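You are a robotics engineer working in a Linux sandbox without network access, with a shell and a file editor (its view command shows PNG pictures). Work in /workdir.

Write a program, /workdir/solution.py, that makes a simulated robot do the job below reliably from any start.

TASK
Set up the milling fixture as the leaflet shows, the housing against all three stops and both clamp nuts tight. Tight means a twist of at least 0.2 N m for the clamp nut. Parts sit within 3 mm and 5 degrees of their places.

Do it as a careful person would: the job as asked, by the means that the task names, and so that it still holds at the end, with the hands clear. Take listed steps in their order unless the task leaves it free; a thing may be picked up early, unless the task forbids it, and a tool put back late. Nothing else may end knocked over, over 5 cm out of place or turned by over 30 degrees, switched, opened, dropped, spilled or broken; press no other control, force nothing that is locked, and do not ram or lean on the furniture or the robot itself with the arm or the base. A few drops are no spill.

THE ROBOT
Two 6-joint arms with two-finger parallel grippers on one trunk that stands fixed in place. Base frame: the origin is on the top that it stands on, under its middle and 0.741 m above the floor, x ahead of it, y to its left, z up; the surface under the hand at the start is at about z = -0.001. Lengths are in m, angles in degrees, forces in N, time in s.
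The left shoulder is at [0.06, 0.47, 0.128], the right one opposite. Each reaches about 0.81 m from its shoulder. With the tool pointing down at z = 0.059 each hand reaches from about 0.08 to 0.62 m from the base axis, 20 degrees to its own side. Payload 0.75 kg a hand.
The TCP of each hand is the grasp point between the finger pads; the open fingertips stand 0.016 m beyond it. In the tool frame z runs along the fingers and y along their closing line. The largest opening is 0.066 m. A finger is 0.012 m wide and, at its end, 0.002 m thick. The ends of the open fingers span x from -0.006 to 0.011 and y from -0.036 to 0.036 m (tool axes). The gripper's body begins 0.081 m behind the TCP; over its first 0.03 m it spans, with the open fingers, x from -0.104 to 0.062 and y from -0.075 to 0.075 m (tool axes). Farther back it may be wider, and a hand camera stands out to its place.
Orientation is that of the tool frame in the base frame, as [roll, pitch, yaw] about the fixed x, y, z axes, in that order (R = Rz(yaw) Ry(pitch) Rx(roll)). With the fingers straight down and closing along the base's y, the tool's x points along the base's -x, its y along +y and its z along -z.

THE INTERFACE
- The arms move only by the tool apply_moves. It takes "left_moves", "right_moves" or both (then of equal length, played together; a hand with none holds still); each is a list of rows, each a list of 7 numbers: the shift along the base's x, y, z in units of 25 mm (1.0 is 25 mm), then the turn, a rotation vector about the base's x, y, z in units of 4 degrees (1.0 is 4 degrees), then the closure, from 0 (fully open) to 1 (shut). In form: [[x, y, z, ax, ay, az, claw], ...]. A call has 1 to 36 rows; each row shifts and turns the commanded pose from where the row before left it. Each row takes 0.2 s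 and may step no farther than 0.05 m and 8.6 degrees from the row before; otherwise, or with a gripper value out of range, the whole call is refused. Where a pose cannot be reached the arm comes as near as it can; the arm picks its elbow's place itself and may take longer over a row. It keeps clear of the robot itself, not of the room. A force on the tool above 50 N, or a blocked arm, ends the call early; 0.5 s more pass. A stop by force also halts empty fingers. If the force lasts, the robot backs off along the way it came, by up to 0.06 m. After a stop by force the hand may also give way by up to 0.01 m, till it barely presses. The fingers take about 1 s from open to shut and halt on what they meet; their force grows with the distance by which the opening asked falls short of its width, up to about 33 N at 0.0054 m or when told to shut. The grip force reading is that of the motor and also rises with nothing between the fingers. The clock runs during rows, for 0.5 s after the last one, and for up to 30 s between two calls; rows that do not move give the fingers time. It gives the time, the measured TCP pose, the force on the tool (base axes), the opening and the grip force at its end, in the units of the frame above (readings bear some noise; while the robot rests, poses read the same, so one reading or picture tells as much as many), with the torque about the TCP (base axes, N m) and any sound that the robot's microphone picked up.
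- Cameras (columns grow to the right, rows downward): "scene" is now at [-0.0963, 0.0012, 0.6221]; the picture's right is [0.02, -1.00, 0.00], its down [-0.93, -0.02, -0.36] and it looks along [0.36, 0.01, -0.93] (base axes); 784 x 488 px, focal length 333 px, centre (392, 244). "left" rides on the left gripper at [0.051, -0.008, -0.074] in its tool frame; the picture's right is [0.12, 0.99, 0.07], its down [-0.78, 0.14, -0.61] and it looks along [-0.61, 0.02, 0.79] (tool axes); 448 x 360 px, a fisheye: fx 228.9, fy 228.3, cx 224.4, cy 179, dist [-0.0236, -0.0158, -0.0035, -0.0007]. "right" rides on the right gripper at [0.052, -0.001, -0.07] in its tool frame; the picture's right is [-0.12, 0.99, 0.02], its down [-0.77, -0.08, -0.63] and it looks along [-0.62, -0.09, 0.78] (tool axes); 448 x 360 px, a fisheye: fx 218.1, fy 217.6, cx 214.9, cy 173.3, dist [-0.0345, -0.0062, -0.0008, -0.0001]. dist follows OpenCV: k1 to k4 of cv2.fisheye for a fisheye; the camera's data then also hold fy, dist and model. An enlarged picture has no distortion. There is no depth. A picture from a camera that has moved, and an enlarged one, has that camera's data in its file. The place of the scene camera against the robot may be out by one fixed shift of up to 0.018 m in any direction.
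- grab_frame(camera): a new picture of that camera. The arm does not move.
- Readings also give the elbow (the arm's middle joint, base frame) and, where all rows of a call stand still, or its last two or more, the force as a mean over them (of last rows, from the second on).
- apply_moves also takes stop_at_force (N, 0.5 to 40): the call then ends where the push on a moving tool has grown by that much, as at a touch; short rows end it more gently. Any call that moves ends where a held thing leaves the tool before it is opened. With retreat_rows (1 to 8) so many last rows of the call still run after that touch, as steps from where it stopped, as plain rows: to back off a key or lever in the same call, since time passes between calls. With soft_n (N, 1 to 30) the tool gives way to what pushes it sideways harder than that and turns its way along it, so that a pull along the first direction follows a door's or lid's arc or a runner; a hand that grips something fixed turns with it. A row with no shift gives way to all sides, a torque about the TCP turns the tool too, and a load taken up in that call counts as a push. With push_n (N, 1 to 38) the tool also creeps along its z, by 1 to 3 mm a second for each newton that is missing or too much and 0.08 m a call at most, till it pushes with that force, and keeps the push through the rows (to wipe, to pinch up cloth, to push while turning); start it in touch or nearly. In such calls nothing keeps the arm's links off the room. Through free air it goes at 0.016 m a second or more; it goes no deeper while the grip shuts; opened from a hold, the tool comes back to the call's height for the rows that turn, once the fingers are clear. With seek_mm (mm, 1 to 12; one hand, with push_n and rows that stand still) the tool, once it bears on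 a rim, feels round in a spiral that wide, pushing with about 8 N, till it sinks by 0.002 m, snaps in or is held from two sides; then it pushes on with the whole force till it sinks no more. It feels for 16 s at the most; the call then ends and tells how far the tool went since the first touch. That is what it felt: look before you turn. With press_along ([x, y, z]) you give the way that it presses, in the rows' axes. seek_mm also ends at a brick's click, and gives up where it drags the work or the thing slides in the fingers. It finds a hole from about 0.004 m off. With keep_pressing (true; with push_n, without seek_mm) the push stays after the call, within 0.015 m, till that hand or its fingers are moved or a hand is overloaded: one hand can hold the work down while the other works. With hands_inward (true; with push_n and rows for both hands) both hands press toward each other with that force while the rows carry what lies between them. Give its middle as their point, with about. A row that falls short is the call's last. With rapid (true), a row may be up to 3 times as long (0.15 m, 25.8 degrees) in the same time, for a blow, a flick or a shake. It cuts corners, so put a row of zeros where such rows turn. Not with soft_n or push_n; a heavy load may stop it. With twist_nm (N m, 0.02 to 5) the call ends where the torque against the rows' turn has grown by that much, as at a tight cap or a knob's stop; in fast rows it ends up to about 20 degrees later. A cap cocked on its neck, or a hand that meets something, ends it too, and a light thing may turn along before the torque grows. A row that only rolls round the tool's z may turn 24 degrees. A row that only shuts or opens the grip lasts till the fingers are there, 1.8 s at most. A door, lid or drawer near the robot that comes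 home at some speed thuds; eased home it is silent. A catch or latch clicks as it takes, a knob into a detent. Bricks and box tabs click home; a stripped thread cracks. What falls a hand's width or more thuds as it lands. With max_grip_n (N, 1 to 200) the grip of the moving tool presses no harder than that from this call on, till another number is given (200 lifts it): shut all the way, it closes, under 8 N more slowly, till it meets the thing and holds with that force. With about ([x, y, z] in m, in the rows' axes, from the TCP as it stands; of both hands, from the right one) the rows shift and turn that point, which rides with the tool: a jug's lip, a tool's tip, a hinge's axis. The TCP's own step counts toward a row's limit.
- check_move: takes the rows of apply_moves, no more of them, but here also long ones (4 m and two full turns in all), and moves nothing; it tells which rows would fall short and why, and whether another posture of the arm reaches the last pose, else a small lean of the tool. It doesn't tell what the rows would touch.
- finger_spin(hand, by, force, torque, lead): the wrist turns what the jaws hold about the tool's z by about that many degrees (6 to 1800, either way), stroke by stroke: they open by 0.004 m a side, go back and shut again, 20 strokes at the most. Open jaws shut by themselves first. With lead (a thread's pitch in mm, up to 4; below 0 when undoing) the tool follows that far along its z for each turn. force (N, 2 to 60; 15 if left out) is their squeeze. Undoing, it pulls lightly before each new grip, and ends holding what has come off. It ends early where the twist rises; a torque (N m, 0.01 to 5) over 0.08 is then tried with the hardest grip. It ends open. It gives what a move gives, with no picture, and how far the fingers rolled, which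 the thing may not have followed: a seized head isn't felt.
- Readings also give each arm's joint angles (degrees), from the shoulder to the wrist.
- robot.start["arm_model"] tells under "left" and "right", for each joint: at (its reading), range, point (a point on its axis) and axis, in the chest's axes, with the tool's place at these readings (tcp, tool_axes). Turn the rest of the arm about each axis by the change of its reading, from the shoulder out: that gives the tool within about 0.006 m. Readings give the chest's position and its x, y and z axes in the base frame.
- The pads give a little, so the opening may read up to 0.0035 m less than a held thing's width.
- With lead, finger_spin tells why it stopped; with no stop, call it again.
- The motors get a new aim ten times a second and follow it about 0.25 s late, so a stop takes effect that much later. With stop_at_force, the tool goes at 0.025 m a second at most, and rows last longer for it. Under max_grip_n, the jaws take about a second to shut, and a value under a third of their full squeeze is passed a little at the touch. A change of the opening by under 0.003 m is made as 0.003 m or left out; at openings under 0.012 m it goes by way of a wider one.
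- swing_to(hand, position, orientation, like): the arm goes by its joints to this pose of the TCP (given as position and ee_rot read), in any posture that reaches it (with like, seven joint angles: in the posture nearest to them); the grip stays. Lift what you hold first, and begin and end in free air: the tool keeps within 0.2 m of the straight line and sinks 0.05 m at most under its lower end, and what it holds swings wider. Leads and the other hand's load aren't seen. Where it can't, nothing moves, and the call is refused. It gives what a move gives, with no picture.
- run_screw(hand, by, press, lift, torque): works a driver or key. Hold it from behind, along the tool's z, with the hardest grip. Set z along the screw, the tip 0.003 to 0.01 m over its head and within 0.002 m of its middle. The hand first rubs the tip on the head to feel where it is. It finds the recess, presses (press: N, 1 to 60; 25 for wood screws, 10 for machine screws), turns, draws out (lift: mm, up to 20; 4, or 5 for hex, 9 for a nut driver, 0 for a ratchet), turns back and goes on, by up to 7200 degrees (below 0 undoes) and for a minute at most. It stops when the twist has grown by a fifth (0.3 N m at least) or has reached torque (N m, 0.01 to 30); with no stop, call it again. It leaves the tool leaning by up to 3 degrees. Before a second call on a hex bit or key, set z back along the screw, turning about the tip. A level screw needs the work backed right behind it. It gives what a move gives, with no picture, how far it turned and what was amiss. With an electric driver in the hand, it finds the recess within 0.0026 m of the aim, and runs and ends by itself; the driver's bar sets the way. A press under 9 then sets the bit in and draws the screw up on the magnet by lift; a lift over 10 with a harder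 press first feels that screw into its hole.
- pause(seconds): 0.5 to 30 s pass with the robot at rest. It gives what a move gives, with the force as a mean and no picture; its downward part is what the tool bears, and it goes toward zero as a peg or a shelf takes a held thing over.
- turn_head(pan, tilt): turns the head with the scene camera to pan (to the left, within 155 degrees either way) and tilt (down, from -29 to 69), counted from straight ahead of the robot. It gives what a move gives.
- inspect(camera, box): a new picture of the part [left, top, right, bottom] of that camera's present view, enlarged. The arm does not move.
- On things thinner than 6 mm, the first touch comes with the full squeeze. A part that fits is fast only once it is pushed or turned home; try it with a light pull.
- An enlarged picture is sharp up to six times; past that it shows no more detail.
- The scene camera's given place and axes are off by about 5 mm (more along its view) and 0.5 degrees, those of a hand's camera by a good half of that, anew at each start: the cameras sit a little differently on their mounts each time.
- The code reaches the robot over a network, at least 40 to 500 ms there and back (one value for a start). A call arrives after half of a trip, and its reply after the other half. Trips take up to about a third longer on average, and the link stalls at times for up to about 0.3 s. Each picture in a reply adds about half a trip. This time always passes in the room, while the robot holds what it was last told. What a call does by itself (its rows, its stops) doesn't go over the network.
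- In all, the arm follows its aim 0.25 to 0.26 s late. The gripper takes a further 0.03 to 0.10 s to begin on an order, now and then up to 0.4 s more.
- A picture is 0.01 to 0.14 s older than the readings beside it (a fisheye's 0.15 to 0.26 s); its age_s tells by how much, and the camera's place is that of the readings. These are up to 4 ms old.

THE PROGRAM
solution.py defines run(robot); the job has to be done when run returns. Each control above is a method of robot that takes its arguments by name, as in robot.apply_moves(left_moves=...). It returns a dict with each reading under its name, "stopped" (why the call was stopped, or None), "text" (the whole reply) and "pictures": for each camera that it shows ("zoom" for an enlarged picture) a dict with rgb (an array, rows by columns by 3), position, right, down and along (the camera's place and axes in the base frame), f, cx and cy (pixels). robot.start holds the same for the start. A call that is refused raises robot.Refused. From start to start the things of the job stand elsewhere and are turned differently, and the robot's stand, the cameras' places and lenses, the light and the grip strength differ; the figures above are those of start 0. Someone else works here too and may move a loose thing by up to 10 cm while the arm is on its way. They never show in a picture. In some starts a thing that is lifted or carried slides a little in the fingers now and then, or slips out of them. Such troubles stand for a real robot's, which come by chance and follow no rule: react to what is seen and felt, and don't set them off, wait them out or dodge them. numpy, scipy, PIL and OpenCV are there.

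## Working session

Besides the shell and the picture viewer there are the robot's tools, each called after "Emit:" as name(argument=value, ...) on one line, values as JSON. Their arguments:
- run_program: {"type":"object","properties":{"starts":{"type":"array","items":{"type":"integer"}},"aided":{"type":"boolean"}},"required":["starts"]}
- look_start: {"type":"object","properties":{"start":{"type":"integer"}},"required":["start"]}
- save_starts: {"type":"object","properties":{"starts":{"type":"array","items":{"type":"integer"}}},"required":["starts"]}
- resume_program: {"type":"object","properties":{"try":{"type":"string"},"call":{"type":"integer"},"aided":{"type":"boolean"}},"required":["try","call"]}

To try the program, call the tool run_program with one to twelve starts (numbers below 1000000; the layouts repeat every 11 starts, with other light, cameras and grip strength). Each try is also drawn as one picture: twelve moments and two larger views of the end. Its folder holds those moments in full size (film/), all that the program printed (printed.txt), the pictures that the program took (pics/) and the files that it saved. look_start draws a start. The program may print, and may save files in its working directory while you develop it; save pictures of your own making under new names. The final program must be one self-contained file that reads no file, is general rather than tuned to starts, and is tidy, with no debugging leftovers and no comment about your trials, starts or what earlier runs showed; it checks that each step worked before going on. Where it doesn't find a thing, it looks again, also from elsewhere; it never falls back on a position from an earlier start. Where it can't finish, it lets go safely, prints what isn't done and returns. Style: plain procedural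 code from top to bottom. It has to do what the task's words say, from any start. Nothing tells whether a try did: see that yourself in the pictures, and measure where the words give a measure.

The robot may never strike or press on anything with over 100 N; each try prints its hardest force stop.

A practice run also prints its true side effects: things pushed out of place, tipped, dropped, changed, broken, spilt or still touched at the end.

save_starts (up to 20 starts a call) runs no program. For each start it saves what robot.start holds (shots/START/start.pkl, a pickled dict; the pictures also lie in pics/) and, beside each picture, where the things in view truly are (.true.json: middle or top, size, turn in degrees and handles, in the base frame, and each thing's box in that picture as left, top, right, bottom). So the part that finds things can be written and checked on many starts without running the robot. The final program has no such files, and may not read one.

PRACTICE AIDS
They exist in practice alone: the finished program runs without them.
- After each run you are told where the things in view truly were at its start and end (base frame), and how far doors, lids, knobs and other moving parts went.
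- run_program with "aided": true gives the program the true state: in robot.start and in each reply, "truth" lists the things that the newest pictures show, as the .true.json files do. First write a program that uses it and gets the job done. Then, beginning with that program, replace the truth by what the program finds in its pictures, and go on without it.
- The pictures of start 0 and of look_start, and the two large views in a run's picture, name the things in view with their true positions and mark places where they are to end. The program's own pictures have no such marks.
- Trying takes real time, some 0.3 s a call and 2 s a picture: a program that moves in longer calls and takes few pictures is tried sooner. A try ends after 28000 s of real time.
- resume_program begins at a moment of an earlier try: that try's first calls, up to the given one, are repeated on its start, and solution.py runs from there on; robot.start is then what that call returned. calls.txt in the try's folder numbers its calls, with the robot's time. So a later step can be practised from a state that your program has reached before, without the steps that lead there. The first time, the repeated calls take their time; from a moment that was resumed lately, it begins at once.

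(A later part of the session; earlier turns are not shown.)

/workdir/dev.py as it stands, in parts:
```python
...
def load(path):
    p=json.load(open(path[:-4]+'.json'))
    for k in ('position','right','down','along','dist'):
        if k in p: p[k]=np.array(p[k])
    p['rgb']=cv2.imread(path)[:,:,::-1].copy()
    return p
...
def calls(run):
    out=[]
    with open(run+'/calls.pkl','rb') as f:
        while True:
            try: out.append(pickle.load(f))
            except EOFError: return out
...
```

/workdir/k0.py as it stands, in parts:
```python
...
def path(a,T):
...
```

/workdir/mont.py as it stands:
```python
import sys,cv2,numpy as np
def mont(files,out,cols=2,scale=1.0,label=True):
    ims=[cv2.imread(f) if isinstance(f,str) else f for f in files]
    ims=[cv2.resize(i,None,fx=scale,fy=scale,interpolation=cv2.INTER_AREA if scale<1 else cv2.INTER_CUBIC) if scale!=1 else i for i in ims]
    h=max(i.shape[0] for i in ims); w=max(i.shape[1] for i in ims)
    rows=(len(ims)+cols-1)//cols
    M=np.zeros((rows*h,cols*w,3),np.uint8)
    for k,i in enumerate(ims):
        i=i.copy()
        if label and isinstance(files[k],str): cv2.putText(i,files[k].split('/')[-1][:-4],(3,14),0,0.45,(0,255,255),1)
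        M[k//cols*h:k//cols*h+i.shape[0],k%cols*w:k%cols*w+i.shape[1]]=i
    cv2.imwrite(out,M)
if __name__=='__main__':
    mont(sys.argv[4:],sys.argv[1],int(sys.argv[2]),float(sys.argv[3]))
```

Emit:
run_program(starts=[1,2], aided=true)

```text
start 1: the program ran to its end; ended at 576 s after 591 calls; force stops 0; side effects: none; picture: runs/016_start1/film.png
truly, at the start (base frame, m): fixture plate middle [0.181, 0.053, 0.036], turned -82.0 degrees; rest pad middle [0.174, 0.353, 0.013], turned -122.0 degrees; rest pad middle [0.154, 0.306, 0.013], turned -112.0 degrees; rest pad middle [0.135, 0.258, 0.013], turned 99.0 degrees; stop pin middle [0.288, 0.307, 0.02], turned 177.0 degrees; stop pin middle [0.294, 0.256, 0.02], turned 154.0 degrees; stop pin middle [0.301, 0.205, 0.02], turned 82.0 degrees; heel post middle [0.371, -0.126, 0.028], turned -73.0 degrees; heel post middle [0.369, -0.177, 0.028], turned 25.0 degrees; setting block middle [0.365, -0.249, 0.021], turned 87.0 degrees; bearing housing middle [0.191, -0.263, 0.008], turned -88.0 degrees; strap clamp middle [0.019, -0.117, -0.001], turned -97.0 degrees; strap clamp middle [0.102, -0.295, -0.001], turned -106.0 degrees; clamp nut middle [0.008, 0.314, 0.0], turned -56.0 degrees; clamp nut middle [0.01, 0.173, 0.0], turned -104.0 degrees; heel block middle [0.368, -0.198, 0.003], turned -93.0 degrees
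truly, at the end (base frame, m): fixture plate middle [0.181, 0.053, 0.036], turned -82.0 degrees; rest pad middle [0.157, 0.089, 0.015], turned -174.0 degrees; rest pad middle [0.194, 0.094, 0.015], turned -119.0 degrees; rest pad middle [0.186, 0.014, 0.015], turned 122.0 degrees; stop pin middle [0.151, 0.111, 0.022], turned 156.0 degrees; stop pin middle [0.215, 0.092, 0.022], turned -168.0 degrees; stop pin middle [0.224, 0.023, 0.022], turned 118.0 degrees; heel post middle [0.164, 0.173, 0.03], turned 85.0 degrees; heel post middle [0.197, -0.067, 0.03], turned 77.0 degrees; setting block middle [0.143, -0.037, 0.023], turned -83.0 degrees; bearing housing middle [0.179, 0.051, 0.043], turned -83.0 degrees; strap clamp middle [0.169, 0.137, 0.064], turned -82.0 degrees; strap clamp middle [0.102, -0.295, -0.001], turned -106.0 degrees; clamp nut middle [0.008, 0.314, 0.0], turned -56.0 degrees; clamp nut middle [0.01, 0.173, 0.0], turned -104.0 degrees; heel block middle [0.366, -0.2, 0.003], turned -93.0 degrees
not done: strap

start 2: the program ran to its end; ended at 545 s after 606 calls; force stops 0; side effects: the hand isn't clear of fixture stop; picture: runs/016_start2/film.png
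truly, at the start (base frame, m): fixture plate middle [0.157, 0.0, 0.037], turned -86.0 degrees; rest pad middle [0.2, 0.308, 0.015], turned 26.0 degrees; rest pad middle [0.118, 0.244, 0.015], turned 97.0 degrees; rest pad middle [0.188, 0.262, 0.015], turned -38.0 degrees; stop pin middle [0.114, 0.291, 0.022], turned 68.0 degrees; stop pin middle [0.286, -0.274, 0.022], turned -166.0 degrees; stop pin middle [0.123, 0.197, 0.022], turned -128.0 degrees; heel post middle [0.276, -0.228, 0.029], turned -144.0 degrees; heel post middle [0.213, 0.353, 0.029], turned -76.0 degrees; setting block middle [0.3, -0.339, 0.022], turned 102.0 degrees; bearing housing middle [0.16, -0.278, 0.011], turned -115.0 degrees; strap clamp middle [-0.038, -0.199, 0.002], turned -65.0 degrees; strap clamp middle [0.103, -0.237, 0.002], turned -114.0 degrees; clamp nut middle [0.012, 0.267, 0.004], turned -50.0 degrees; clamp nut middle [0.037, 0.147, 0.004], turned -64.0 degrees; leaflet middle [0.391, 0.052, 0.14], turned -91.0 degrees
truly, at the end (base frame, m): fixture plate middle [0.157, 0.0, 0.037], turned -86.0 degrees; rest pad middle [0.137, 0.034, 0.017], turned -29.0 degrees; rest pad middle [0.159, -0.036, 0.017], turned 84.0 degrees; rest pad middle [0.171, 0.037, 0.017], turned -3.0 degrees; stop pin middle [0.133, 0.055, 0.023], turned 29.0 degrees; stop pin middle [0.195, -0.03, 0.023], turned 62.0 degrees; stop pin middle [0.19, 0.034, 0.023], turned -47.0 degrees; heel post middle [0.276, -0.228, 0.029], turned -144.0 degrees; heel post middle [0.213, 0.355, 0.029], turned -76.0 degrees; setting block middle [0.3, -0.339, 0.022], turned 102.0 degrees; bearing housing middle [0.16, -0.278, 0.011], turned -115.0 degrees; strap clamp middle [-0.038, -0.199, 0.002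], turned -65.0 degrees; strap clamp middle [0.103, -0.237, 0.002], turned -114.0 degrees; clamp nut middle [0.012, 0.267, 0.004], turned -50.0 degrees; clamp nut middle [0.037, 0.147, 0.004], turned -64.0 degrees; pad block middle [0.118, 0.245, 0.006], turned -84.0 degrees
not done: housing
```

```bash
cd /workdir && grep -v "calibration view" runs/016_start1/log.txt | cut -c1-210 | head -120
```

```text
[2 3s] fingers left [ 2.52 -0.06 -2.43] 0.94
[4 6s] fingers right [ 0.67 -1.12  3.22] 0.73
[7 7s] adjust rms 0.08 max 0.19 plate [185.9   48.52  19.5 ] -82.04 len 287.64 table -3.10
[8 7s] leaflet 0.58 [406.61 175.82  -3.1 ] -78.16
[11 12s] adjust rms 0.05 max 0.13 plate [179.16  47.54  19.14] -81.94 len 285.97 table -3.33
[27 32s] RESYNC [-0.26 -1.11  1.96 -0.43 -3.39  0.92]
[35 41s] adjust rms 0.48 max 1.34 plate [182.56  51.05  14.21] -81.99 len 287.73 table -8.40
[40 48s] adjust rms 0.46 max 1.33 plate [185.05  51.17  14.68] -81.72 len 287.75 table -7.93
[44 55s] RESYNC [ 0.26 -0.19  1.89  0.01 -3.35 -0.71]
[50 62s] RESYNC [-0.4  -1.83  3.83 -0.05 -2.62  0.95]
[64 78s] adjust rms 0.61 max 2.27 plate [183.48  49.93  14.05] -81.90 len 287.78 table -8.57
[67 82s] leaflet 0.75 [405.05 173.15  -8.57] -78.00
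[73 82s]    . survey nut 0.64 [ 11.19 168.84  -8.57] 0.00 2
[73 82s]    . survey strap 0.62 [  23.3  -122.15   -8.57] -96.62 2
[73 82s]    . survey rest pad 0.62 [136.3  255.97  11.99] 0.00 3
[73 82s]    . survey nut 0.60 [  9.05 310.49  -8.57] 0.00 1
[73 82s]    . survey rest pad 0.56 [155.48 303.69  11.99] 0.00 2
[73 82s]    . survey heel post 0.54 [ 375.39 -127.26   11.99] 0.00 2
[73 82s]    . survey strap 0.54 [ 107.06 -299.04   -8.57] -105.88 1
[73 82s]    . survey housing 0.54 [ 196.37 -266.89   -8.57] -87.76 1
[73 82s]    . survey stop pin 0.52 [302.22 202.85  11.99] 0.00 3
[73 82s]    . survey stop pin 0.52 [295.49 253.85  11.99] 0.00 2
[73 82s]    . survey rest pad 0.51 [174.74 351.69  11.99] 0.00 1
[73 82s]    . survey setting block 0.51 [ 371.11 -250.25   11.99] -5.78 1
[73 82s]    . survey heel post 0.49 [ 373.71 -178.68   11.99] 0.00 1
[73 82s]    . survey stop pin 0.46 [288.62 304.75  11.99] 0.00 1
[73 82s]    . survey strap 0.36 [-82.14   7.89  -8.57] 2.44 0
[73 82s]    . survey strap 0.35 [-83.19   7.83  -8.57] -177.55 0
[73 82s]    . survey setting block 0.29 [ -35.87 -248.06   11.99] 5.70 0
[73 82s]    . survey setting block 0.29 [428.77  29.38  11.99] -166.37 0
[73 82s]    . survey setting block 0.26 [403.07 233.81  11.99] 179.58 0
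[73 82s]    . survey heel post 0.22 [400.11 222.96  11.99] 0.00 0
[73 82s]    . survey heel post 0.21 [  5.71 288.02  11.99] 0.00 0
[73 82s]    . survey heel post 0.20 [433.97  40.37  11.99] 0.00 0
[73 82s]    . survey stop pin 0.20 [289.11 195.61  11.99] 0.00 0
[73 82s]    . survey heel post 0.18 [417.57 112.81  11.99] 0.00 0
[73 82s]    . survey stop pin 0.13 [  14.   -152.11   11.99] 0.00 0
[73 82s]    . survey stop pin 0.11 [  86.25 -317.89   11.99] 0.00 0
[73 82s]    . survey rest pad 0.08 [129.92 243.4   11.99] 0.00 0
[73 82s] checkpoint 73
[75 82s] plan rest pad [155.48 303.69  11.99] -> [-38.  18.   0.   0.] left cost 11.55 lean 0.00 [-62.  -5. 137.   4.  47.  -2.] [-72.  30.  93.   4.  57.  -4.]
[78 97s] look rest pad 0.73 [-0.7  -1.03  0.13] 0.00 TRUE[-0.8  3.3  1.4] tilt 0/0.0
[79 99s] RESYNC [ 1.99 -0.09  1.59 -1.08 -3.12  2.02]
[80 99s] look rest pad 0.72 [0.22 0.45 0.12] 0.00 TRUE[-1.   2.9  1.3] tilt 0/0.0
[83 101s]    . settled 3 [-0.53  0.44  0.01]
[87 105s]    . settled 3 [ 0.25 -0.13  0.51]
[88 106s] gripped -1.44 [-0.65 -0.69  0.32 -0.02  0.55  0.05] [-1.3  0.5  0. ]
[93 113s] held 0.61 [ 0.29  0.01  0.02 -0.01  0.04 -0.  ] loose 0.65 [-0.76  0.04  1.04 -0.1   2.69 -0.  ] TRUE[-2.5  3.2  0.6] tilt 0/0.2 
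[94 113s] plate 0.79 [0.22 0.45 0.06] 0.19 z 0.06
[96 115s] held 0.62 [ 0.08 -0.04  0.01 -0.    0.03  0.  ] loose 0.69 [-1.34  0.04  1.45 -0.02  3.05 -0.  ] TRUE[-2.2  3.2  0.5] tilt 0/0.5 
[97 115s] plate 0.78 [-0.2  -0.19  0.15] -0.06 z 0.21
[104 121s]    . settled 7 [-0.12 -0.11  0.76]
[105 123s]    . feel [ 0.15 -0.13  9.92] 1.34 [ 0.4 -1.5  0.9]
[106 124s]    . home [0.1  0.05 0.19] [-0.3 -0.6  5.2]
[108 126s]    . let go [-0.02 -0.03 -0.29]
[111 129s] look rest pad 0.69 [ 0.1  -0.48  0.09] 0.00 TRUE[-2.4  2.9  1.2] tilt 0/0.0
[111 129s] placed rest pad [0.45 0.14 0.09]
[111 129s] checkpoint 111
[113 129s] plan rest pad [174.74 351.69  11.99] -> [-38. -18.   0.   0.] left cost 9.55 lean 0.00 [-49. -11. 142.   4.  49.  42.] [-78.  29.  95.   4.  56.  65.]
[116 135s] look rest pad 0.71 [-0.66 -1.58  0.05] 0.00 TRUE[-0.1  2.9  1.5] tilt 0/0.0
[118 137s] look rest pad 0.75 [-0.49  0.28  0.11] 0.00 TRUE[0.4 2.6 1.4] tilt 0/0.0
[119 138s]    . settled 1 [ 0.21 -0.36 -0.01]
[123 142s]    . settled 3 [0.01 0.15 0.38]
[124 143s] gripped -1.44 [-0.29  0.08  0.61  0.52  0.59  0.33] [-1.9  2.6  0.5]
[129 150s] held 0.65 [ 0.33 -0.03  0.03 -0.    0.07  0.  ] loose 0.71 [-0.55 -0.03  0.82 -0.2   2.32  0.  ] TRUE[-2.3  3.1  1.1] tilt 0/0.4 
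[130 150s] plate 0.82 [-0.2  -0.14 -0.36] -0.19 z -0.15
[132 152s] held 0.65 [ 0.02  0.04 -0.   -0.01  0.03  0.  ] loose 0.73 [-0.8   0.02  0.55 -0.15  2.46  0.  ] TRUE[-2.3  2.9  0.5] tilt 0/0.5 SLID
[133 152s] plate 0.79 [-0.16  0.24  0.02] 0.02 z -0.13
[135 155s]    . settled 2 [-0.1   0.47  0.83]
[136 156s]    . feel [-0.02 -0.68  7.64] -0.90 [2.  2.4 1.4]
[137 157s]    . home [-0.09 -0.18  0.23] [-0.2 -0.3  7.5]
[139 159s]    . let go [-0.63  1.45 -1.77]
[142 162s] look rest pad 0.65 [-0.28 -0.47  0.04] 0.00 TRUE[-2.   3.3  1.6] tilt 0/0.0
[142 162s] placed rest pad [ 0.59 -0.46  0.04]
[142 162s] checkpoint 142
[144 162s] plan rest pad [136.3  255.97  11.99] -> [38.  0.  0.  0.] left cost 8.57 lean 0.00 [-73.   2. 131.   4.  47.  33.] [-76.  43.  72.   4.  65.   7.]
[147 167s] look rest pad 0.74 [-0.76 -0.6   0.09] 0.00 TRUE[-0.5  2.6  1.4] tilt 0/0.0
[149 169s] look rest pad 0.75 [-0.04  0.57  0.13] 0.00 TRUE[-0.5  2.1  1.3] tilt 0/0.0
[150 170s]    . settled 1 [ 0.2  -0.09  0.21]
[154 174s]    . settled 3 [-0.12  0.01  0.32]
[155 175s] gripped -1.44 [-0.24  0.25  0.35  0.37  0.59  0.07] [ 0.9 -0.7 -0.3]
[160 183s] held 0.58 [-0.24 -0.01 -0.02 -0.    0.04 -0.  ] loose 0.63 [ 1.44 -0.05 -1.24 -0.03 -5.05  0.  ] TRUE[-2.3  3.6  0. ] tilt 1/0.6 
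[161 183s] plate 0.78 [ 0.17 -0.41  0.18] 0.04 z 0.05
[163 185s] held 0.58 [-0.03 -0.01  0.   -0.    0.04 -0.  ] loose 0.64 [-0.66  0.05  0.03  0.02  2.49  0.  ] TRUE[-2.8  3.2  0.6] tilt 0/0.2 
[164 185s] plate 0.75 [ 0.21 -0.11 -0.06] 0.05 z -0.01
[168 189s]    . settled 4 [ 0.23 -0.47  1.36]
[169 190s]    . feel [-0.34 -0.19  9.45] 1.45 [-0.8  2.9  0.9]
[170 191s]    . home [0.18 0.25 0.92] [ 0.4 -0.4 10.4]
[171 192s]    . home [0.2  0.22 0.81] [-0.6  0.4 12. ]
[172 193s]    . home [0.22 0.26 0.79] [-0.9  2.1 14.4]
[174 194s]    . let go [-0.53  0.56 -0.69]
[177 198s] look rest pad 0.63 [-0.33 -0.7   0.11] 0.00 TRUE[-3.   3.3  1.4] tilt 0/0.0
[177 198s] placed rest pad [ 0.42 -0.16  0.11]
[177 198s] checkpoint 177
[179 198s] plan stop pin [295.49 253.85  11.99] -> [-34.  38.   0.   0.] left cost 2.50 lean 0.00 [-44.  16. 112.   4.  51.   1.] [-69.  31.  90.   4.  59. -61.]
[182 203s] look stop pin 0.52 [-0.17  0.16 -0.05] 0.00 TRUE[-1.3  2.   1.4] tilt 0/0.0
[184 205s] look stop pin 0.50 [-0.38  0.03 -0.1 ] 0.00 TRUE[-0.9  2.   1.5] tilt 0/0.0
[186 207s]    . settled 2 [ 1.08 -0.67  1.14]
[189 210s]    . settled 2 [-0.27 -0.28  0.88]
[190 212s] gripped -1.33 [-2.    0.66  0.95  0.07  0.57 -0.27] [-0.6  0.1  0.8]
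[195 218s] held 0.53 [ 0.08  0.09 -0.   -0.01 -0.17 -0.  ] loose 0.61 [ 0.33  0.06  0.73 -0.26 -1.79  0.  ] TRUE[-2.8  2.8  1.1] tilt 0/0.3 SLID
[196 218s] plate 0.76 [-0.09  0.13  0.22] 0.03 z 0.21
[198 221s] held 0.60 [ 0.05  0.01  0.   -0.04  0.06 -0.  ] loose 0.60 [ 0.09 -0.02 -0.06 -0.11  0.34 -0.  ] TRUE[-2.3  2.9  2.4] tilt 2/0.4 
[199 221s] plate 0.75 [-0.02  0.2  -0.02] 0.00 z 0.20
[203 224s]    . settled 4 [-0.47 -0.04  0.71]
[204 226s]    . feel [ 1.03 -0.15  9.49] 0.83 [ 0.1  1.7 -0.3]
[205 227s]    . home [ 0.46  0.01 -0.61] [-0.2 -2.   2.6]
[207 229s]    . let go [ 0.06  0.29 -0.18]
[210 232s] look stop pin 0.69 [-0.4  -0.51  0.02] 0.00 TRUE[-2.2  2.2  1.1] tilt 0/0.0
[210 232s] placed stop pin [ 0.5  -0.01  0.02]
[210 232s] checkpoint 210
[212 232s] plan stop pin [302.22 202.85  11.99] -> [34. 38.  0.  0.] left cost 2.11 lean 0.00 [-50.  23. 103.   4.  54.  26.] [-71.  42.  71.   4.  67. -33.]
[215 238s] look stop pin 0.59 [0.38 0.15 0.01] 0.00 TRUE[-1.6  2.   1.3] tilt 0/0.0
[217 240s] look stop pin 0.55 [-0.61  0.48 -0.1 ] 0.00 TRUE[-1.   1.5  1.4] tilt 0/0.0
[218 241s]    . settled 1 [-0.98 -0.38 -0.65]
[222 245s]    . settled 3 [-0.27 -0.1   0.59]
[223 247s] gripped -1.13 [ 0.23  0.98  0.3   0.34  0.33 -0.42] [-2.3  0.9  0.4]
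[228 254s] held 0.52 [-0.11  0.04 -0.01 -0.03 -0.13 -0.  ] loose 0.57 [-2.15  0.23  3.23 -0.14  2.28 -0.  ] TRUE[-3.2  3.3  1. ] tilt 0/0.3 
[229 254s] plate 0.81 [ 0.07 -0.35 -0.4 ] -0.12 z -0.20
[231 256s] held 0.51 [ 0.06  0.01  0.   -0.01 -0.02 -0.  ] loose 0.56 [-1.96  0.17  3.16 -0.08  2.99 -0.  ] TRUE[-2.6  3.1  0.8] tilt 0/0.3 
```

View /workdir/runs/016_start1/film.png

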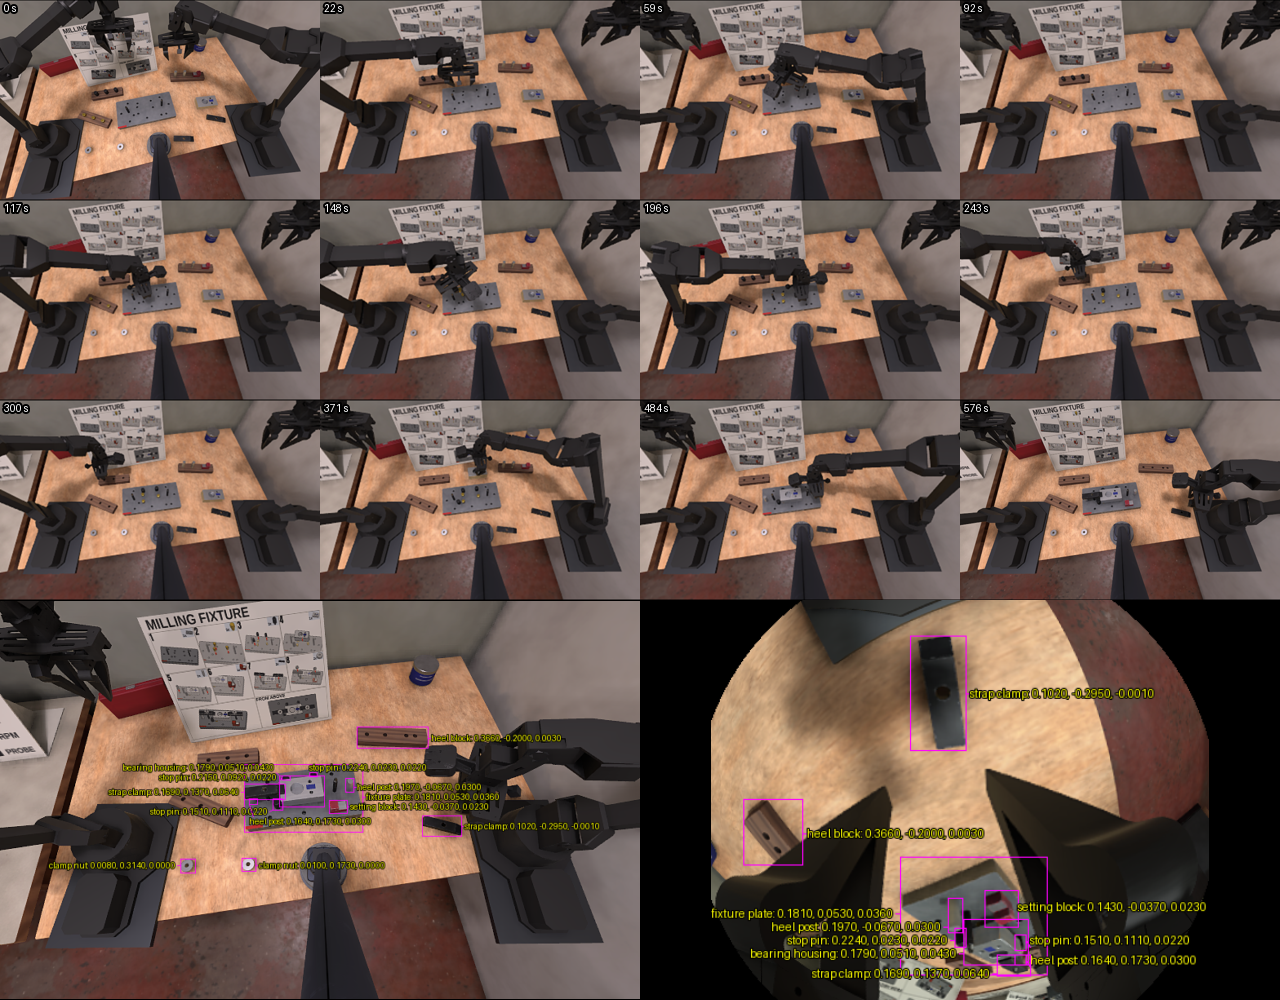

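```bash
cd /workdir && awk '/plan housing/{f=1} f' runs/016_start1/log.txt | grep -v "checkpoint\|settled . \[" | cut -c1-250
```

```text
[317 320s] plan housing [ 196.37 -266.89   -8.57] -> [ 50.52 146.48 -22.     0.  ] right cost 1.02 lean 12.00 [ 47.   1. 135.  19.  38. -56.] [ 55.  54.  54.  14.  66. -46.]
[322 332s] look housing 0.66 [-0.75  0.73 -0.22] -0.21 TRUE[-4.6  3.2  1.4] tilt 0/0.0
[324 334s] look housing 0.62 [ 0.09 -0.02  0.13] 0.16 TRUE[-4.7  3.2  1.2] tilt 0/0.0
[328 339s] gripped -0.26 [-0.03  0.85  0.87 -0.4   0.14 -0.49] [-2.  -2.5  1.6]
[333 347s] held 0.60 [-0.47 -0.15 -0.04 -0.02 -0.27 -0.16] loose 0.61 [-0.85 -0.13 -0.19 -0.16  0.51  0.05] TRUE[-2.6  1.4  1.6] tilt 1/0.5 
[335 348s] held 0.59 [ 0.    0.01 -0.03 -0.02 -0.04  0.01] loose 0.61 [-0.34  0.05 -0.25  0.04  0.76  0.06] TRUE[-3.4  1.2  1.3] tilt 0/0.1 
[344 357s]    . feel [1.52 1.35 0.43] 6.02 [-4.6 -6.3  0.8]
[345 358s]    . feel [1.9  1.64 0.05] 8.63 [-0.3  0.8  3.3]
[347 360s]    . let go [ 0.6  -0.77 -0.05]
[350 363s] look housing 0.67 [ 0.38 -0.36  0.07] -0.08 TRUE[-3.2  1.6  1.3] tilt 0/0.0
[350 363s] placed housing [ 1.56 -0.06  0.07]
[351 363s]    . refused [340.66  14.98  19.81] [-60.  54.  54.   4.  72.  23.] left hand would fall short: row 2, 3, 4 (row 2: the arm would meet the other arm; short by 0.106 m and 21.0 degrees; no clear posture reaches the last pose from here; it d
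[352 363s]    . refused [340.32  17.36  21.22] [-58.  46.  68.  -2.  54.  28.] left hand would fall short: row 2, 3, 4 (row 2: the arm would meet the other arm; short by 0.078 m and 16.0 degrees; no clear posture reaches the last pose from here; it d
[354 363s] plan housing [340.16  18.45  -8.72] -> [-0.5  0.5 12.   0. ] right cost 0.80 lean 12.00 [ 55.  54.  54.  14.  65. -46.] [ 73.  44.  64.  11.  63. -28.]
[357 367s] look housing 0.65 [ 0.14  0.57 -0.15] 0.10 TRUE[-3.3  1.   1.5] tilt 0/0.0
[359 369s] look housing 0.66 [-0.04 -0.36  0.13] -0.09 TRUE[-3.3  1.3  1.3] tilt 0/0.0
[371 381s] gripped -0.26 [ 0.31 -0.15  0.91 -0.81  0.98 -0.16] [-1.   0.4  5.3]
[376 389s] held 0.61 [-0.08 -0.07 -0.01  0.03 -0.25  0.15] loose 0.61 [-0.79 -0.03  0.34  0.49 -0.23  0.01] TRUE[-3.1  2.5  0.9] tilt 1/0.7 
[377 389s] plate 0.64 [0.04 0.13 0.22] -0.15 z -0.01
[379 391s] held 0.54 [ 0.13 -0.01 -0.    0.   -0.31  0.08] loose 0.53 [ 0.2  -0.02 -0.01  0.02 -0.49  0.09] TRUE[-2.4  3.2  1. ] tilt 1/0.4 
[380 391s] plate 0.59 [-0.11 -0.09 -0.08] 0.07 z -0.09
[385 396s]    . feel [ 0.04 -0.38  0.26] 3.86 [ 0.1 -0.8  0.2]
[386 397s]    . feel [ 0.52  0.34 -0.23] 6.35 [-0.6 -5.1  5. ]
[388 399s]    . let go [-0.31  1.24 -0.5 ]
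[391 402s] look housing 0.61 [0.16 0.15 0.15] -0.22 TRUE[-3.5  2.7  1.1] tilt 0/0.0
[391 402s] placed housing [ 2.12 -1.76  0.15]
[393 402s]    . refused [166.63 168.75  56.87] [ 76.  62.  33.  14.  64. -25.] right hand would fall short: row 1 (row 1: the arm is stretched; short by 0.021 m and 1.0 degrees; another posture of the arm reaches the last pose)
[404 402s]    . refused [167.53 162.42  54.03] [ 76.  61.  37.  15.  62. 154.] right hand would fall short: row 3 (row 3: the arm is stretched; short by 0.014 m and 16.0 degrees; another posture of the arm reaches the last pose)
[412 402s]    . refused [ 377.39 -119.78   52.07] [ 50.  56.  47.  -4. 102. -25.] right hand would fall short: row 1 (row 1: joint 5 at its end (1 is at the shoulder); short by 0.007 m and 1.0 degrees; another posture of the arm reaches the last pose
[422 402s]    . refused [ 379.26 -120.55   52.07] [ 47.  57.  43.   1. 105. -13.] right hand would fall short: row 1 (row 1: joint 5 at its end (1 is at the shoulder); short by 0.02 m and 4.0 degrees; another posture of the arm reaches the last pose)
[433 402s]    . refused [ 376.07 -126.09   54.91] [ 47.  56.  46.   1. 104. 167.] right hand would fall short: row 3 (row 3: joint 5 at its end (1 is at the shoulder); short by 0.016 m and 14.0 degrees; another posture of the arm reaches the last pos
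[434 402s]    . refused [ 376.56 -126.59   54.91] [  43.   55.   47.   11.  103. -168.] right hand would fall short: row 2 (row 2: joint 5 at its end (1 is at the shoulder); short by 0.012 m and 5.0 degrees; another posture of the arm reaches the las
[436 402s]    . refused [ 380.87 -121.78   52.07] [ 45.  58.  43.   6. 106.  -0.] right hand would fall short: row 1 (row 1: joint 5 at its end (1 is at the shoulder); short by 0.022 m and 5.0 degrees; another posture of the arm reaches the last pose
[437 402s]    . refused [ 382.1  -123.39   52.07] [ 42.  57.  44.  11. 104.  12.] right hand would fall short: row 1 (row 1: joint 5 at its end (1 is at the shoulder); short by 0.015 m and 4.0 degrees; another posture of the arm reaches the last pose
[439 402s] plan heel post [ 375.39 -127.26   11.99] -> [-118.    0.    0.    0.] right cost 7.11 lean 36.00 [ 58.  50.  61. -25.  92. 124.] [ 75.  54.  53.  25.  43. -35.]
[442 415s] look heel post 0.76 [-0.72 -0.62  0.17] 0.00 TRUE[-3.7  1.9  0.9] tilt 0/0.0
[444 417s] look heel post 0.75 [ 0.03 -0.01  0.19] 0.00 TRUE[-3.7  1.9  0.7] tilt 0/0.0
[451 424s] gripped -1.24 [ 0.41  0.77  0.38  0.38 -0.03 -0.03] [-0.5  0.5  0.7]
[456 434s] held 0.48 [-0.29 -0.21 -0.05  0.19  0.07  0.  ] loose 0.55 [ 0.26  0.01 -0.8   0.76 -0.17  0.  ] TRUE[-1.9  1.3  1.6] tilt 1/0.2 
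[457 434s] plate 0.67 [ 0.19  0.34 -0.27] 0.02 z -0.37
[459 436s] held 0.41 [-0.13  0.02 -0.02  0.09 -0.06  0.  ] loose 0.39 [-0.77  0.14  0.87  0.28 -0.81  0.  ] TRUE[-1.9  1.3  0.7] tilt 1/0.1 
[460 436s] plate 0.59 [-0.26  0.12 -0.13] 0.02 z -0.49
[465 442s]    . feel [-0.21  0.21  9.97] 1.08 [-0.4 -0.8  0. ]
[466 443s]    . home [-0.28  0.85  0.87] [-0.2 -2.6  3.2]
[467 444s]    . home [-0.28  0.85  0.87] [-0.1 -5.6  5.4]
[468 444s]    . home [-0.33  0.89  0.77] [-1.1 -8.4  8.3]
[470 446s]    . let go [-0.5   0.81 -0.69]
[473 450s] look heel post 0.52 [0.1  0.55 0.02] 0.00 TRUE[-2.1  1.   1.5] tilt 0/0.0
[473 450s] placed heel post [-1.46 -0.02  0.02]
[475 450s] plan heel post [ 373.71 -178.68   11.99] -> [118.   0.   0.   0.] right cost 0.03 lean 0.00 [41. 32. 84.  5. 66. -4.] [ 69.  31.  85.   5.  66. -29.]
[478 456s] look heel post 0.76 [-1.1   0.11  0.08] 0.00 TRUE[-3.6  1.6  1. ] tilt 0/0.0
[480 458s] look heel post 0.78 [0.03 0.22 0.02] 0.00 TRUE[-3.6  1.4  1. ] tilt 0/0.0
[484 462s] gripped -1.24 [ 0.24 -0.39 -0.12 -0.07  0.07 -0.12] [1.4 0.3 2.7]
[489 470s] held 0.66 [-0.09 -0.19 -0.   -0.05  0.14 -0.  ] loose 0.66 [-0.12 -0.22 -0.04 -0.11  0.22  0.  ] TRUE[-3.8  2.7  0.7] tilt 0/0.1 
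[490 470s] plate 0.50 [ 0.2  -0.41 -0.15] -0.20 z -0.64
[492 472s] held 0.63 [-0.01 -0.05  0.01 -0.03  0.17 -0.  ] loose 0.63 [ 0.01 -0.07 -0.05 -0.08  0.25 -0.  ] TRUE[-3.4  3.   0.6] tilt 0/0.3 
[493 472s] plate 0.38 [-0.65  0.07  0.19] 0.24 z -0.45
[502 480s]    . feel [-0.14 -0.26 10.56] 1.38 [-0.9 -2.3  0.6]
[503 481s]    . feel [-0.12 -0.23  8.15] 1.94 [0.5 0.5 2.3]
[504 482s]    . home [ 0.02 -0.09  1.08] [ 0.5 -0.4  4.9]
[505 483s]    . home [0.11 0.22 0.98] [ 0.  -3.8  9.7]
[506 484s]    . home [0.09 0.27 0.98] [ 0.4 -3.8 16.6]
[508 486s]    . let go [-0.55 -1.17 -0.63]
[511 489s] look heel post 0.47 [ 0.   -0.19  0.08] 0.00 TRUE[-3.4  2.8  1.4] tilt 0/0.0
[511 489s] placed heel post [-0.07  0.11  0.08]
[513 489s] plan setting block [ 371.11 -250.25   11.99] -> [ 82 -48   0 -90] right cost 10.90 lean 12.00 [  29.   31.   91.   13.   70. -149.] [82. 33. 87. -9. 60. 81.]
[516 494s] look setting block 0.63 [-2.58 -1.53 -0.11] 3.16 TRUE[-3.5  0.8  1.5] tilt 0/0.0
[518 496s] look setting block 0.72 [-0.21 -0.09  0.08] 0.36 TRUE[-3.3  0.9  1.4] tilt 0/0.0
[521 500s] gripped -0.61 [-0.01 -0.52  0.63  0.02 -0.16 -0.3 ] [0.4 0.3 1.9]
[526 510s] held 0.59 [-0.03  0.05 -0.06  0.02 -0.02  0.08] loose 0.61 [ 0.1   0.03 -0.27  0.02 -0.42  0.03] TRUE[-3.7  3.4  1.3] tilt 0/0.4 
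[527 510s] plate 0.58 [ 0.9  -0.46 -0.03] -0.00 z -0.48
[529 513s] held 0.65 [ 0.08  0.02 -0.04  0.01  0.16 -0.1 ] loose 0.70 [ 0.61 -0.17 -0.92  0.    0.39 -0.19] TRUE[-3.9  3.3  1.1] tilt 0/0.2 
[530 513s] plate 0.56 [0.49 0.7  0.03] -0.10 z -0.45
[534 517s]    . feel [-0.09  0.44 12.49] 3.80 [-1.7 -4.1  2. ]
[535 518s]    . feel [-0.29 -0.03  6.5 ] 0.79 [-0.1  1.2  0.7]
[536 520s]    . home [-0.21  0.03  1.18] [-1.2 -1.   5.8]
[537 520s]    . home [-0.23  0.16  1.19] [-1.6 -4.2  7.1]
[538 521s]    . home [-0.23  0.16  1.19] [-3.9 -6.  11.9]
[540 523s]    . let go [ 1.06 -1.35 -0.08]
[543 526s] look setting block 0.63 [ 0.1 -0.2  0. ] -0.05 TRUE[-4.3  3.   1.8] tilt 0/0.0
[543 526s] placed setting block [0.14 0.02 0.  ]
[545 526s] plan strap [  23.3  -122.15   -8.57] -> [-82   0  42   0] right cost 6.69 lean 24.00 [ 98.  15. 125. -17.  21.  34.] [ 75.  52.  49.  15.  60. -28.]
[548 532s] look strap 0.64 [ 0.6   1.08 -0.36] 0.29 TRUE[-5.   3.6  1.8] tilt 0/0.0
[550 534s] look strap 0.75 [ 0.    0.68 -0.19] 0.18 TRUE[-5.   2.9  2. ] tilt 0/0.0
[556 540s] gripped -0.27 [-0.18  0.74  0.18  0.08 -0.09  0.43] [ 1.2 -3.2  0.9]
[558 543s]    . travel (50, 50) 15.08 14
[561 548s] held 0.61 [ 0.19 -0.2  -0.08  0.02 -0.05 -0.28] loose 0.66 [ 0.24 -0.07 -0.86 -0.36 -0.69 -0.4 ] TRUE[-2.1  1.6  2.9] tilt 0/0.3 
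[562 548s] plate 0.72 [-0.21  0.27 -0.  ] 0.15 z -0.45
[564 550s] held 0.62 [ 0.    0.02 -0.05  0.01 -0.11 -0.07] loose 0.62 [ 0.05  0.06 -0.33 -0.06 -0.19 -0.08] TRUE[-2.6  1.4  2.1] tilt 0/0.1 
[565 550s] plate 0.75 [-0.64  0.06 -0.26] -0.10 z -0.72
[572 557s]    . feel [ 1.15  1.02 18.99] 1.49 [ 0.  -0.6 -1.3]
[573 558s]    . feel [ 0.27 -0.61 11.21] -3.31 [-0.1 -0.3 -0.5]
[574 560s]    . home [-0.26  0.78  0.78] [1.6 1.6 4.1]
[576 561s]    . let go [-0.4   0.73  0.14]
[579 565s] look strap 0.72 [-0.03 -1.1  -0.19] 0.29 TRUE[-2.3  2.7  1.5] tilt 0/0.0
[579 565s] placed strap [ 0.27 -0.33 -0.19]
[581 565s] plan strap [ 107.06 -299.04   -8.57] -> [ 82   0  42 180] right cost 4.94 lean 0.00 [ 72.  -4. 142.   5.  44.  -2.] [ 71.  34.  76.   5.  72. 152.]
[582 569s] STOP right stopped in row 13 (right hand): the arm was blocked (upper arm on something outside); the commanded pose is now the measured one [ 0.4 -0.7 -1.3]
[584 569s] plan strap [ 107.06 -299.04   -8.57] -> [ 82   0  42 180] right cost 4.94 lean 0.00 [ 72.  -4. 142.   5.  44.  -2.] [ 71.  34.  76.   5.  72. 152.]
[585 571s] STOP right stopped in row 5 (right hand): the arm was blocked (upper arm on something outside); the commanded pose is now the measured one [-0.5 -0.2 -2.2]
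[587 571s] plan strap [ 107.06 -299.04   -8.57] -> [ 82   0  42 180] right cost 4.94 lean 0.00 [ 72.  -4. 142.   5.  44.  -2.] [ 71.  34.  76.   5.  72. 152.]
[588 574s] STOP right stopped in row 5 (right hand): the arm was blocked (upper arm on something outside); the commanded pose is now the measured one [-0.9  0.  -1.7]
[590 574s] plan strap [ 107.06 -299.04   -8.57] -> [ 82   0  42 180] right cost 4.94 lean 0.00 [ 72.  -4. 142.   5.  44.  -2.] [ 71.  34.  76.   5.  72. 152.]
[591 576s] STOP right stopped in row 4 (right hand): the arm was blocked (upper arm on something outside); the commanded pose is now the measured one [ 0.2  1.  -1.8]
[591 576s] END real 479.56
```

```bash
cd /workdir && grep -n "MISSED\|STOP\|not settled\|HEARD" runs/016_start2/log.txt | cut -c1-200; tail -30 runs/016_start2/log.txt | cut -c1-300
```

```text
87:[136 189s] not settled 9 [-0.33 -0.78  0.71] [ 0.   0.1 -1.9]
108:[173 235s] MISSED 1 13.80
113:[184 246s] MISSED 2 13.67
138:[227 300s] MISSED 1 11.87
144:[236 311s] MISSED 2 11.40
269:[485 436s] MISSED 1 13.73
299:[570 512s] MISSED 1 11.64
305:[577 520s] MISSED 2 11.53
[561 501s] plate 0.67 [ 0.15 -0.04  0.12] 0.18 z 0.35
[563 504s] held 0.45 [-0.05 -0.03 -0.    0.   -0.13 -0.  ] loose 0.50 [ 1.57  0.01 -0.79  0.11 -4.2  -0.  ] TRUE[ 2.1 -1.6 -0.9] tilt 1/1.0 
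[564 504s] plate 0.63 [ 0.48  0.06 -0.04] 0.05 z 0.30
[569 510s]    . settled 5 [ 0.16 -0.24  1.33]
[570 512s]    . feel [-1.5   1.09 11.64] 4.66 [-1.   2.5  8. ]
[570 512s] MISSED 1 11.64
[572 514s] held 0.45 [ 0.04 -0.04  0.    0.   -0.05  0.  ] loose 0.52 [ 0.63 -0.    0.38  0.04 -1.79  0.  ] TRUE[ 2.1 -1.  -0.9] tilt 3/2.6 SLID
[573 514s] plate 0.64 [0.01 0.08 0.03] -0.02 z 0.33
[575 517s]    . settled 2 [ 0.13 -0.46 -0.42]
[576 518s]    . feel [ 1.9  -2.49 11.61] 2.90 [-0.5  4.2  2.4]
[577 520s]    . feel [ 1.73 -2.66 11.53] 5.81 [-0.6  0.3  9.4]
[577 520s] MISSED 2 11.53
[579 522s] held 0.50 [-0.03 -0.04  0.01  0.02 -0.06  0.  ] loose 0.58 [ 3.57  0.22 -4.54  0.34 -5.94 -0.01] TRUE[ 2.  -2.1  0.4] tilt 3/1.6 SLID
[580 522s] plate 0.67 [0.31 0.06 0.08] 0.02 z 0.41
[586 529s]    . settled 6 [ 0.48 -0.36 -0.31]
[587 530s]    . feel [-0.05 -0.31 10.27] 1.76 [-2.2  0.6 -0.1]
[588 532s]    . feel [-0.41 -0.23  7.61] 2.07 [-1.  -4.8  1.7]
[589 533s]    . home [-0.27 -0.24  3.99] [ 0.4  2.8 10.7]
[590 534s]    . home [-0.39 -0.21  3.75] [-0.3  2.9 16.5]
[591 535s]    . home [-0.38 -0.16  3.73] [ 0.1  4.5 19.1]
[593 537s]    . let go [ 0.01  1.04 -0.67]
[596 541s] look stop pin 0.53 [-0.18  0.07 -0.04] 0.00 TRUE[ 2.1 -1.6 -1.5] tilt 0/0.0
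[596 541s] placed stop pin [ 0.04 -0.57 -0.04]
[596 541s] checkpoint 596
[598 541s]    . refused [156.18   5.79  57.25] [ 78.  41.  69.   0.  71. -17.] right hand would fall short: row 2, 3, 4 (row 2: the arm would meet the other arm; short by 0.054 m and 11.0 degrees; no clear posture reaches the last pose from here; it does with the tool turned by [-3.0, 30.0, -1.0] de
[600 541s]    . refused [155.99   8.04  57.2 ] [ 79.  50.  54.  -3.  88. -15.] right hand would fall short: row 2, 3, 4 (row 2: the arm would meet the other arm; short by 0.056 m and 11.0 degrees; no clear posture reaches the last pose from here)
[602 541s]    . refused [156.38   3.39  58.66] [ 76.  34.  82.   5.  54. -20.] right hand would fall short: row 2, 3, 4 (row 2: the arm would meet the other arm; short by 0.044 m and 9.0 degrees; no clear posture reaches the last pose from here; it does with the tool turned by [10.0, 11.0, 2.0] degr
[604 541s]    . refused [155.82  10.03  56.46] [ 80.  62.  36.  -6. 107. -15.] right hand would fall short: row 2, 3, 4 (row 2: the arm would meet the other arm; short by 0.063 m and 12.0 degrees; no clear posture reaches the last pose from here)
[606 541s]    . refused [156.58   0.95  59.3 ] [ 74.  29.  93.  13.  37. -29.] right hand would fall short: row 2, 3, 4 (row 2: the arm would meet the other arm; short by 0.015 m and 3.0 degrees; another posture of the arm reaches the last pose)
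[606 541s] END real 439.65
```

```bash
cd /workdir && python3 - <<'EOF'
from dev import *
for n,k,kw,r in calls('runs/016_start1'):
    if n in (578,582,585,588,591,320,321,323):
        print(n,k,r.get('right_position'),r.get('right_joint angles'),r.get('right_elbow'),r.get('stopped'))
for st in (1,2):
  for side in('right','left'):
    E=np.array([r[side+'_elbow'] for n,k,kw,r in calls('runs/016_start%d'%st) if side+'_elbow' in r]);print(st,side,E.min(0),E.max(0))
s=pickle.load(open('shots/1/start.pkl','rb'));print(s['arm_model']['right'])
EOF
python3 - <<'EOF'
import sys;sys.path.insert(0,'/workdir')
from dev import *
print(sorted(glob.glob('/workdir/runs/015_start7/pics/*'))[-4:], sorted(glob.glob('/workdir/runs/016_start1/film/*')))
EOF
```

```text
320 apply_moves [0.1908, -0.2667, 0.141] [46.3, -25.2, 0.0, 132.9, 14.7, 65.6, -49.8] [0.0091, -0.5231, 0.4248] None
321 apply_moves [0.19, -0.2649, 0.0716] [47.5, -17.7, 0.0, 141.4, 16.0, 50.4, -52.1] [0.0371, -0.495, 0.4321] None
323 apply_moves [0.1901, -0.2648, 0.0486] [47.5, -14.1, 0.0, 143.7, 17.5, 44.9, -53.5] [0.05, -0.4812, 0.4341] None
578 apply_moves [0.1747, 0.1308, 0.1102] [74.6, 41.6, 0.0, 52.4, 15.5, 66.7, -25.5] [0.125, -0.235, 0.3129] None
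582 apply_moves [0.1014, -0.2901, 0.124] [72.1, -28.4, 0.0, 137.4, 4.7, 73.8, -1.8] [0.0322, -0.5559, 0.4199] stopped in row 13 (right hand): the arm was blocked (upper arm on something outside); the commanded pose is now the measured one
585 apply_moves [0.1033, -0.2836, 0.1341] [72.3, -28.4, 0.0, 135.3, 4.7, 74.9, -2.3] [0.0329, -0.556, 0.42] stopped in row 5 (right hand): the arm was blocked (upper arm on something outside); the commanded pose is now the measured one
588 apply_moves [0.1012, -0.2827, 0.1352] [72.5, -28.4, 0.0, 135.1, 5.0, 75.1, -2.8] [0.0329, -0.556, 0.42] stopped in row 5 (right hand): the arm was blocked (upper arm on something outside); the commanded pose is now the measured one
591 apply_moves [0.1025, -0.2841, 0.1341] [72.4, -28.4, 0.0, 135.3, 4.7, 75.1, -1.8] [0.0329, -0.556, 0.42] stopped in row 4 (right hand): the arm was blocked (upper arm on something outside); the commanded pose is now the measured one
1 right [-0.01 -0.56  0.28] [ 0.2  -0.22  0.43]
1 left [-0.02  0.26  0.35] [0.14 0.6  0.43]
2 right [-0.02 -0.56  0.35] [ 0.21 -0.27  0.43]
2 left [-0.01  0.24  0.32] [0.13 0.57 0.43]
{'at': [52.5, 18.23, 0.0, 69.63, 0.11, 93.41, 52.08], 'range': [[-175.0, 175.0], [-104.0, 70.0], [0.0, 0.0], [2.0, 178.0], [-175.0, 175.0], [-105.0, 126.0], [-175.0, 175.0]], 'point': [[0.06, -0.47, -0.048], [0.06, -0.47, 0.0], [0.06, -0.47, 0.0], [0.1516, -0.3507, 0.2664], [0.2732, -0.1921, 0.2738], [0.3341, -0.1128, 0.2775], [0.3325, -0.1146, 0.1728]], 'axis': [[0.0, 0.0, 1.0], [-0.7933, 0.6088, 0.0], [0.0, 0.0, 0.0], [-0.7933, 0.6088, 0.0], [0.6084, 0.7928, 0.0373], [-0.7934, 0.6087, 0.0019], [-0.015, -0.0164, -0.9998]], 'slides': [False, False, False, False, False, False, False], 'tcp': [0.3311, -0.1161, 0.0779], 'tool_axes': [[-0.9999, -0.0064, 0.0143], [-0.0067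, 0.9998, -0.0163], [-0.0142, -0.0164, -0.9998]]}
['/workdir/runs/015_start7/pics/000_scene.json', '/workdir/runs/015_start7/pics/000_scene.png', '/workdir/runs/015_start7/pics/426_scene.json', '/workdir/runs/015_start7/pics/426_scene.png'] ['/workdir/runs/016_start1/film/00_0s.png', '/workdir/runs/016_start1/film/01_22s.png', '/workdir/runs/016_start1/film/02_59s.png', '/workdir/runs/016_start1/film/03_92s.png', '/workdir/runs/016_start1/film/04_117s.png', '/workdir/runs/016_start1/film/05_148s.png', '/workdir/runs/016_start1/film/06_196s.png', '/workdir/runs/016_start1/film/07_243s.png', '/workdir/runs/016_start1/film/08_300s.png', '/workdir/runs/016_start1/film/09_371s.png', '/workdir/runs/016_start1/film/10_484s.png', '/workdir/runs/016_start1/film/11_576s.png']
```

```bash
cd /workdir && python3 - <<'EOF'
from dev import *
ims=[cv2.resize(cv2.imread(f'shots/{s}/pics/000_scene.png'),None,fx=.62,fy=.62,interpolation=cv2.INTER_AREA) for s in range(12)]
for i,im in enumerate(ims): cv2.putText(im,str(i),(5,290),0,.8,(0,255,255),2)
mont(ims,'v/a.png',3)
EOF
```

```text
(no output)
```

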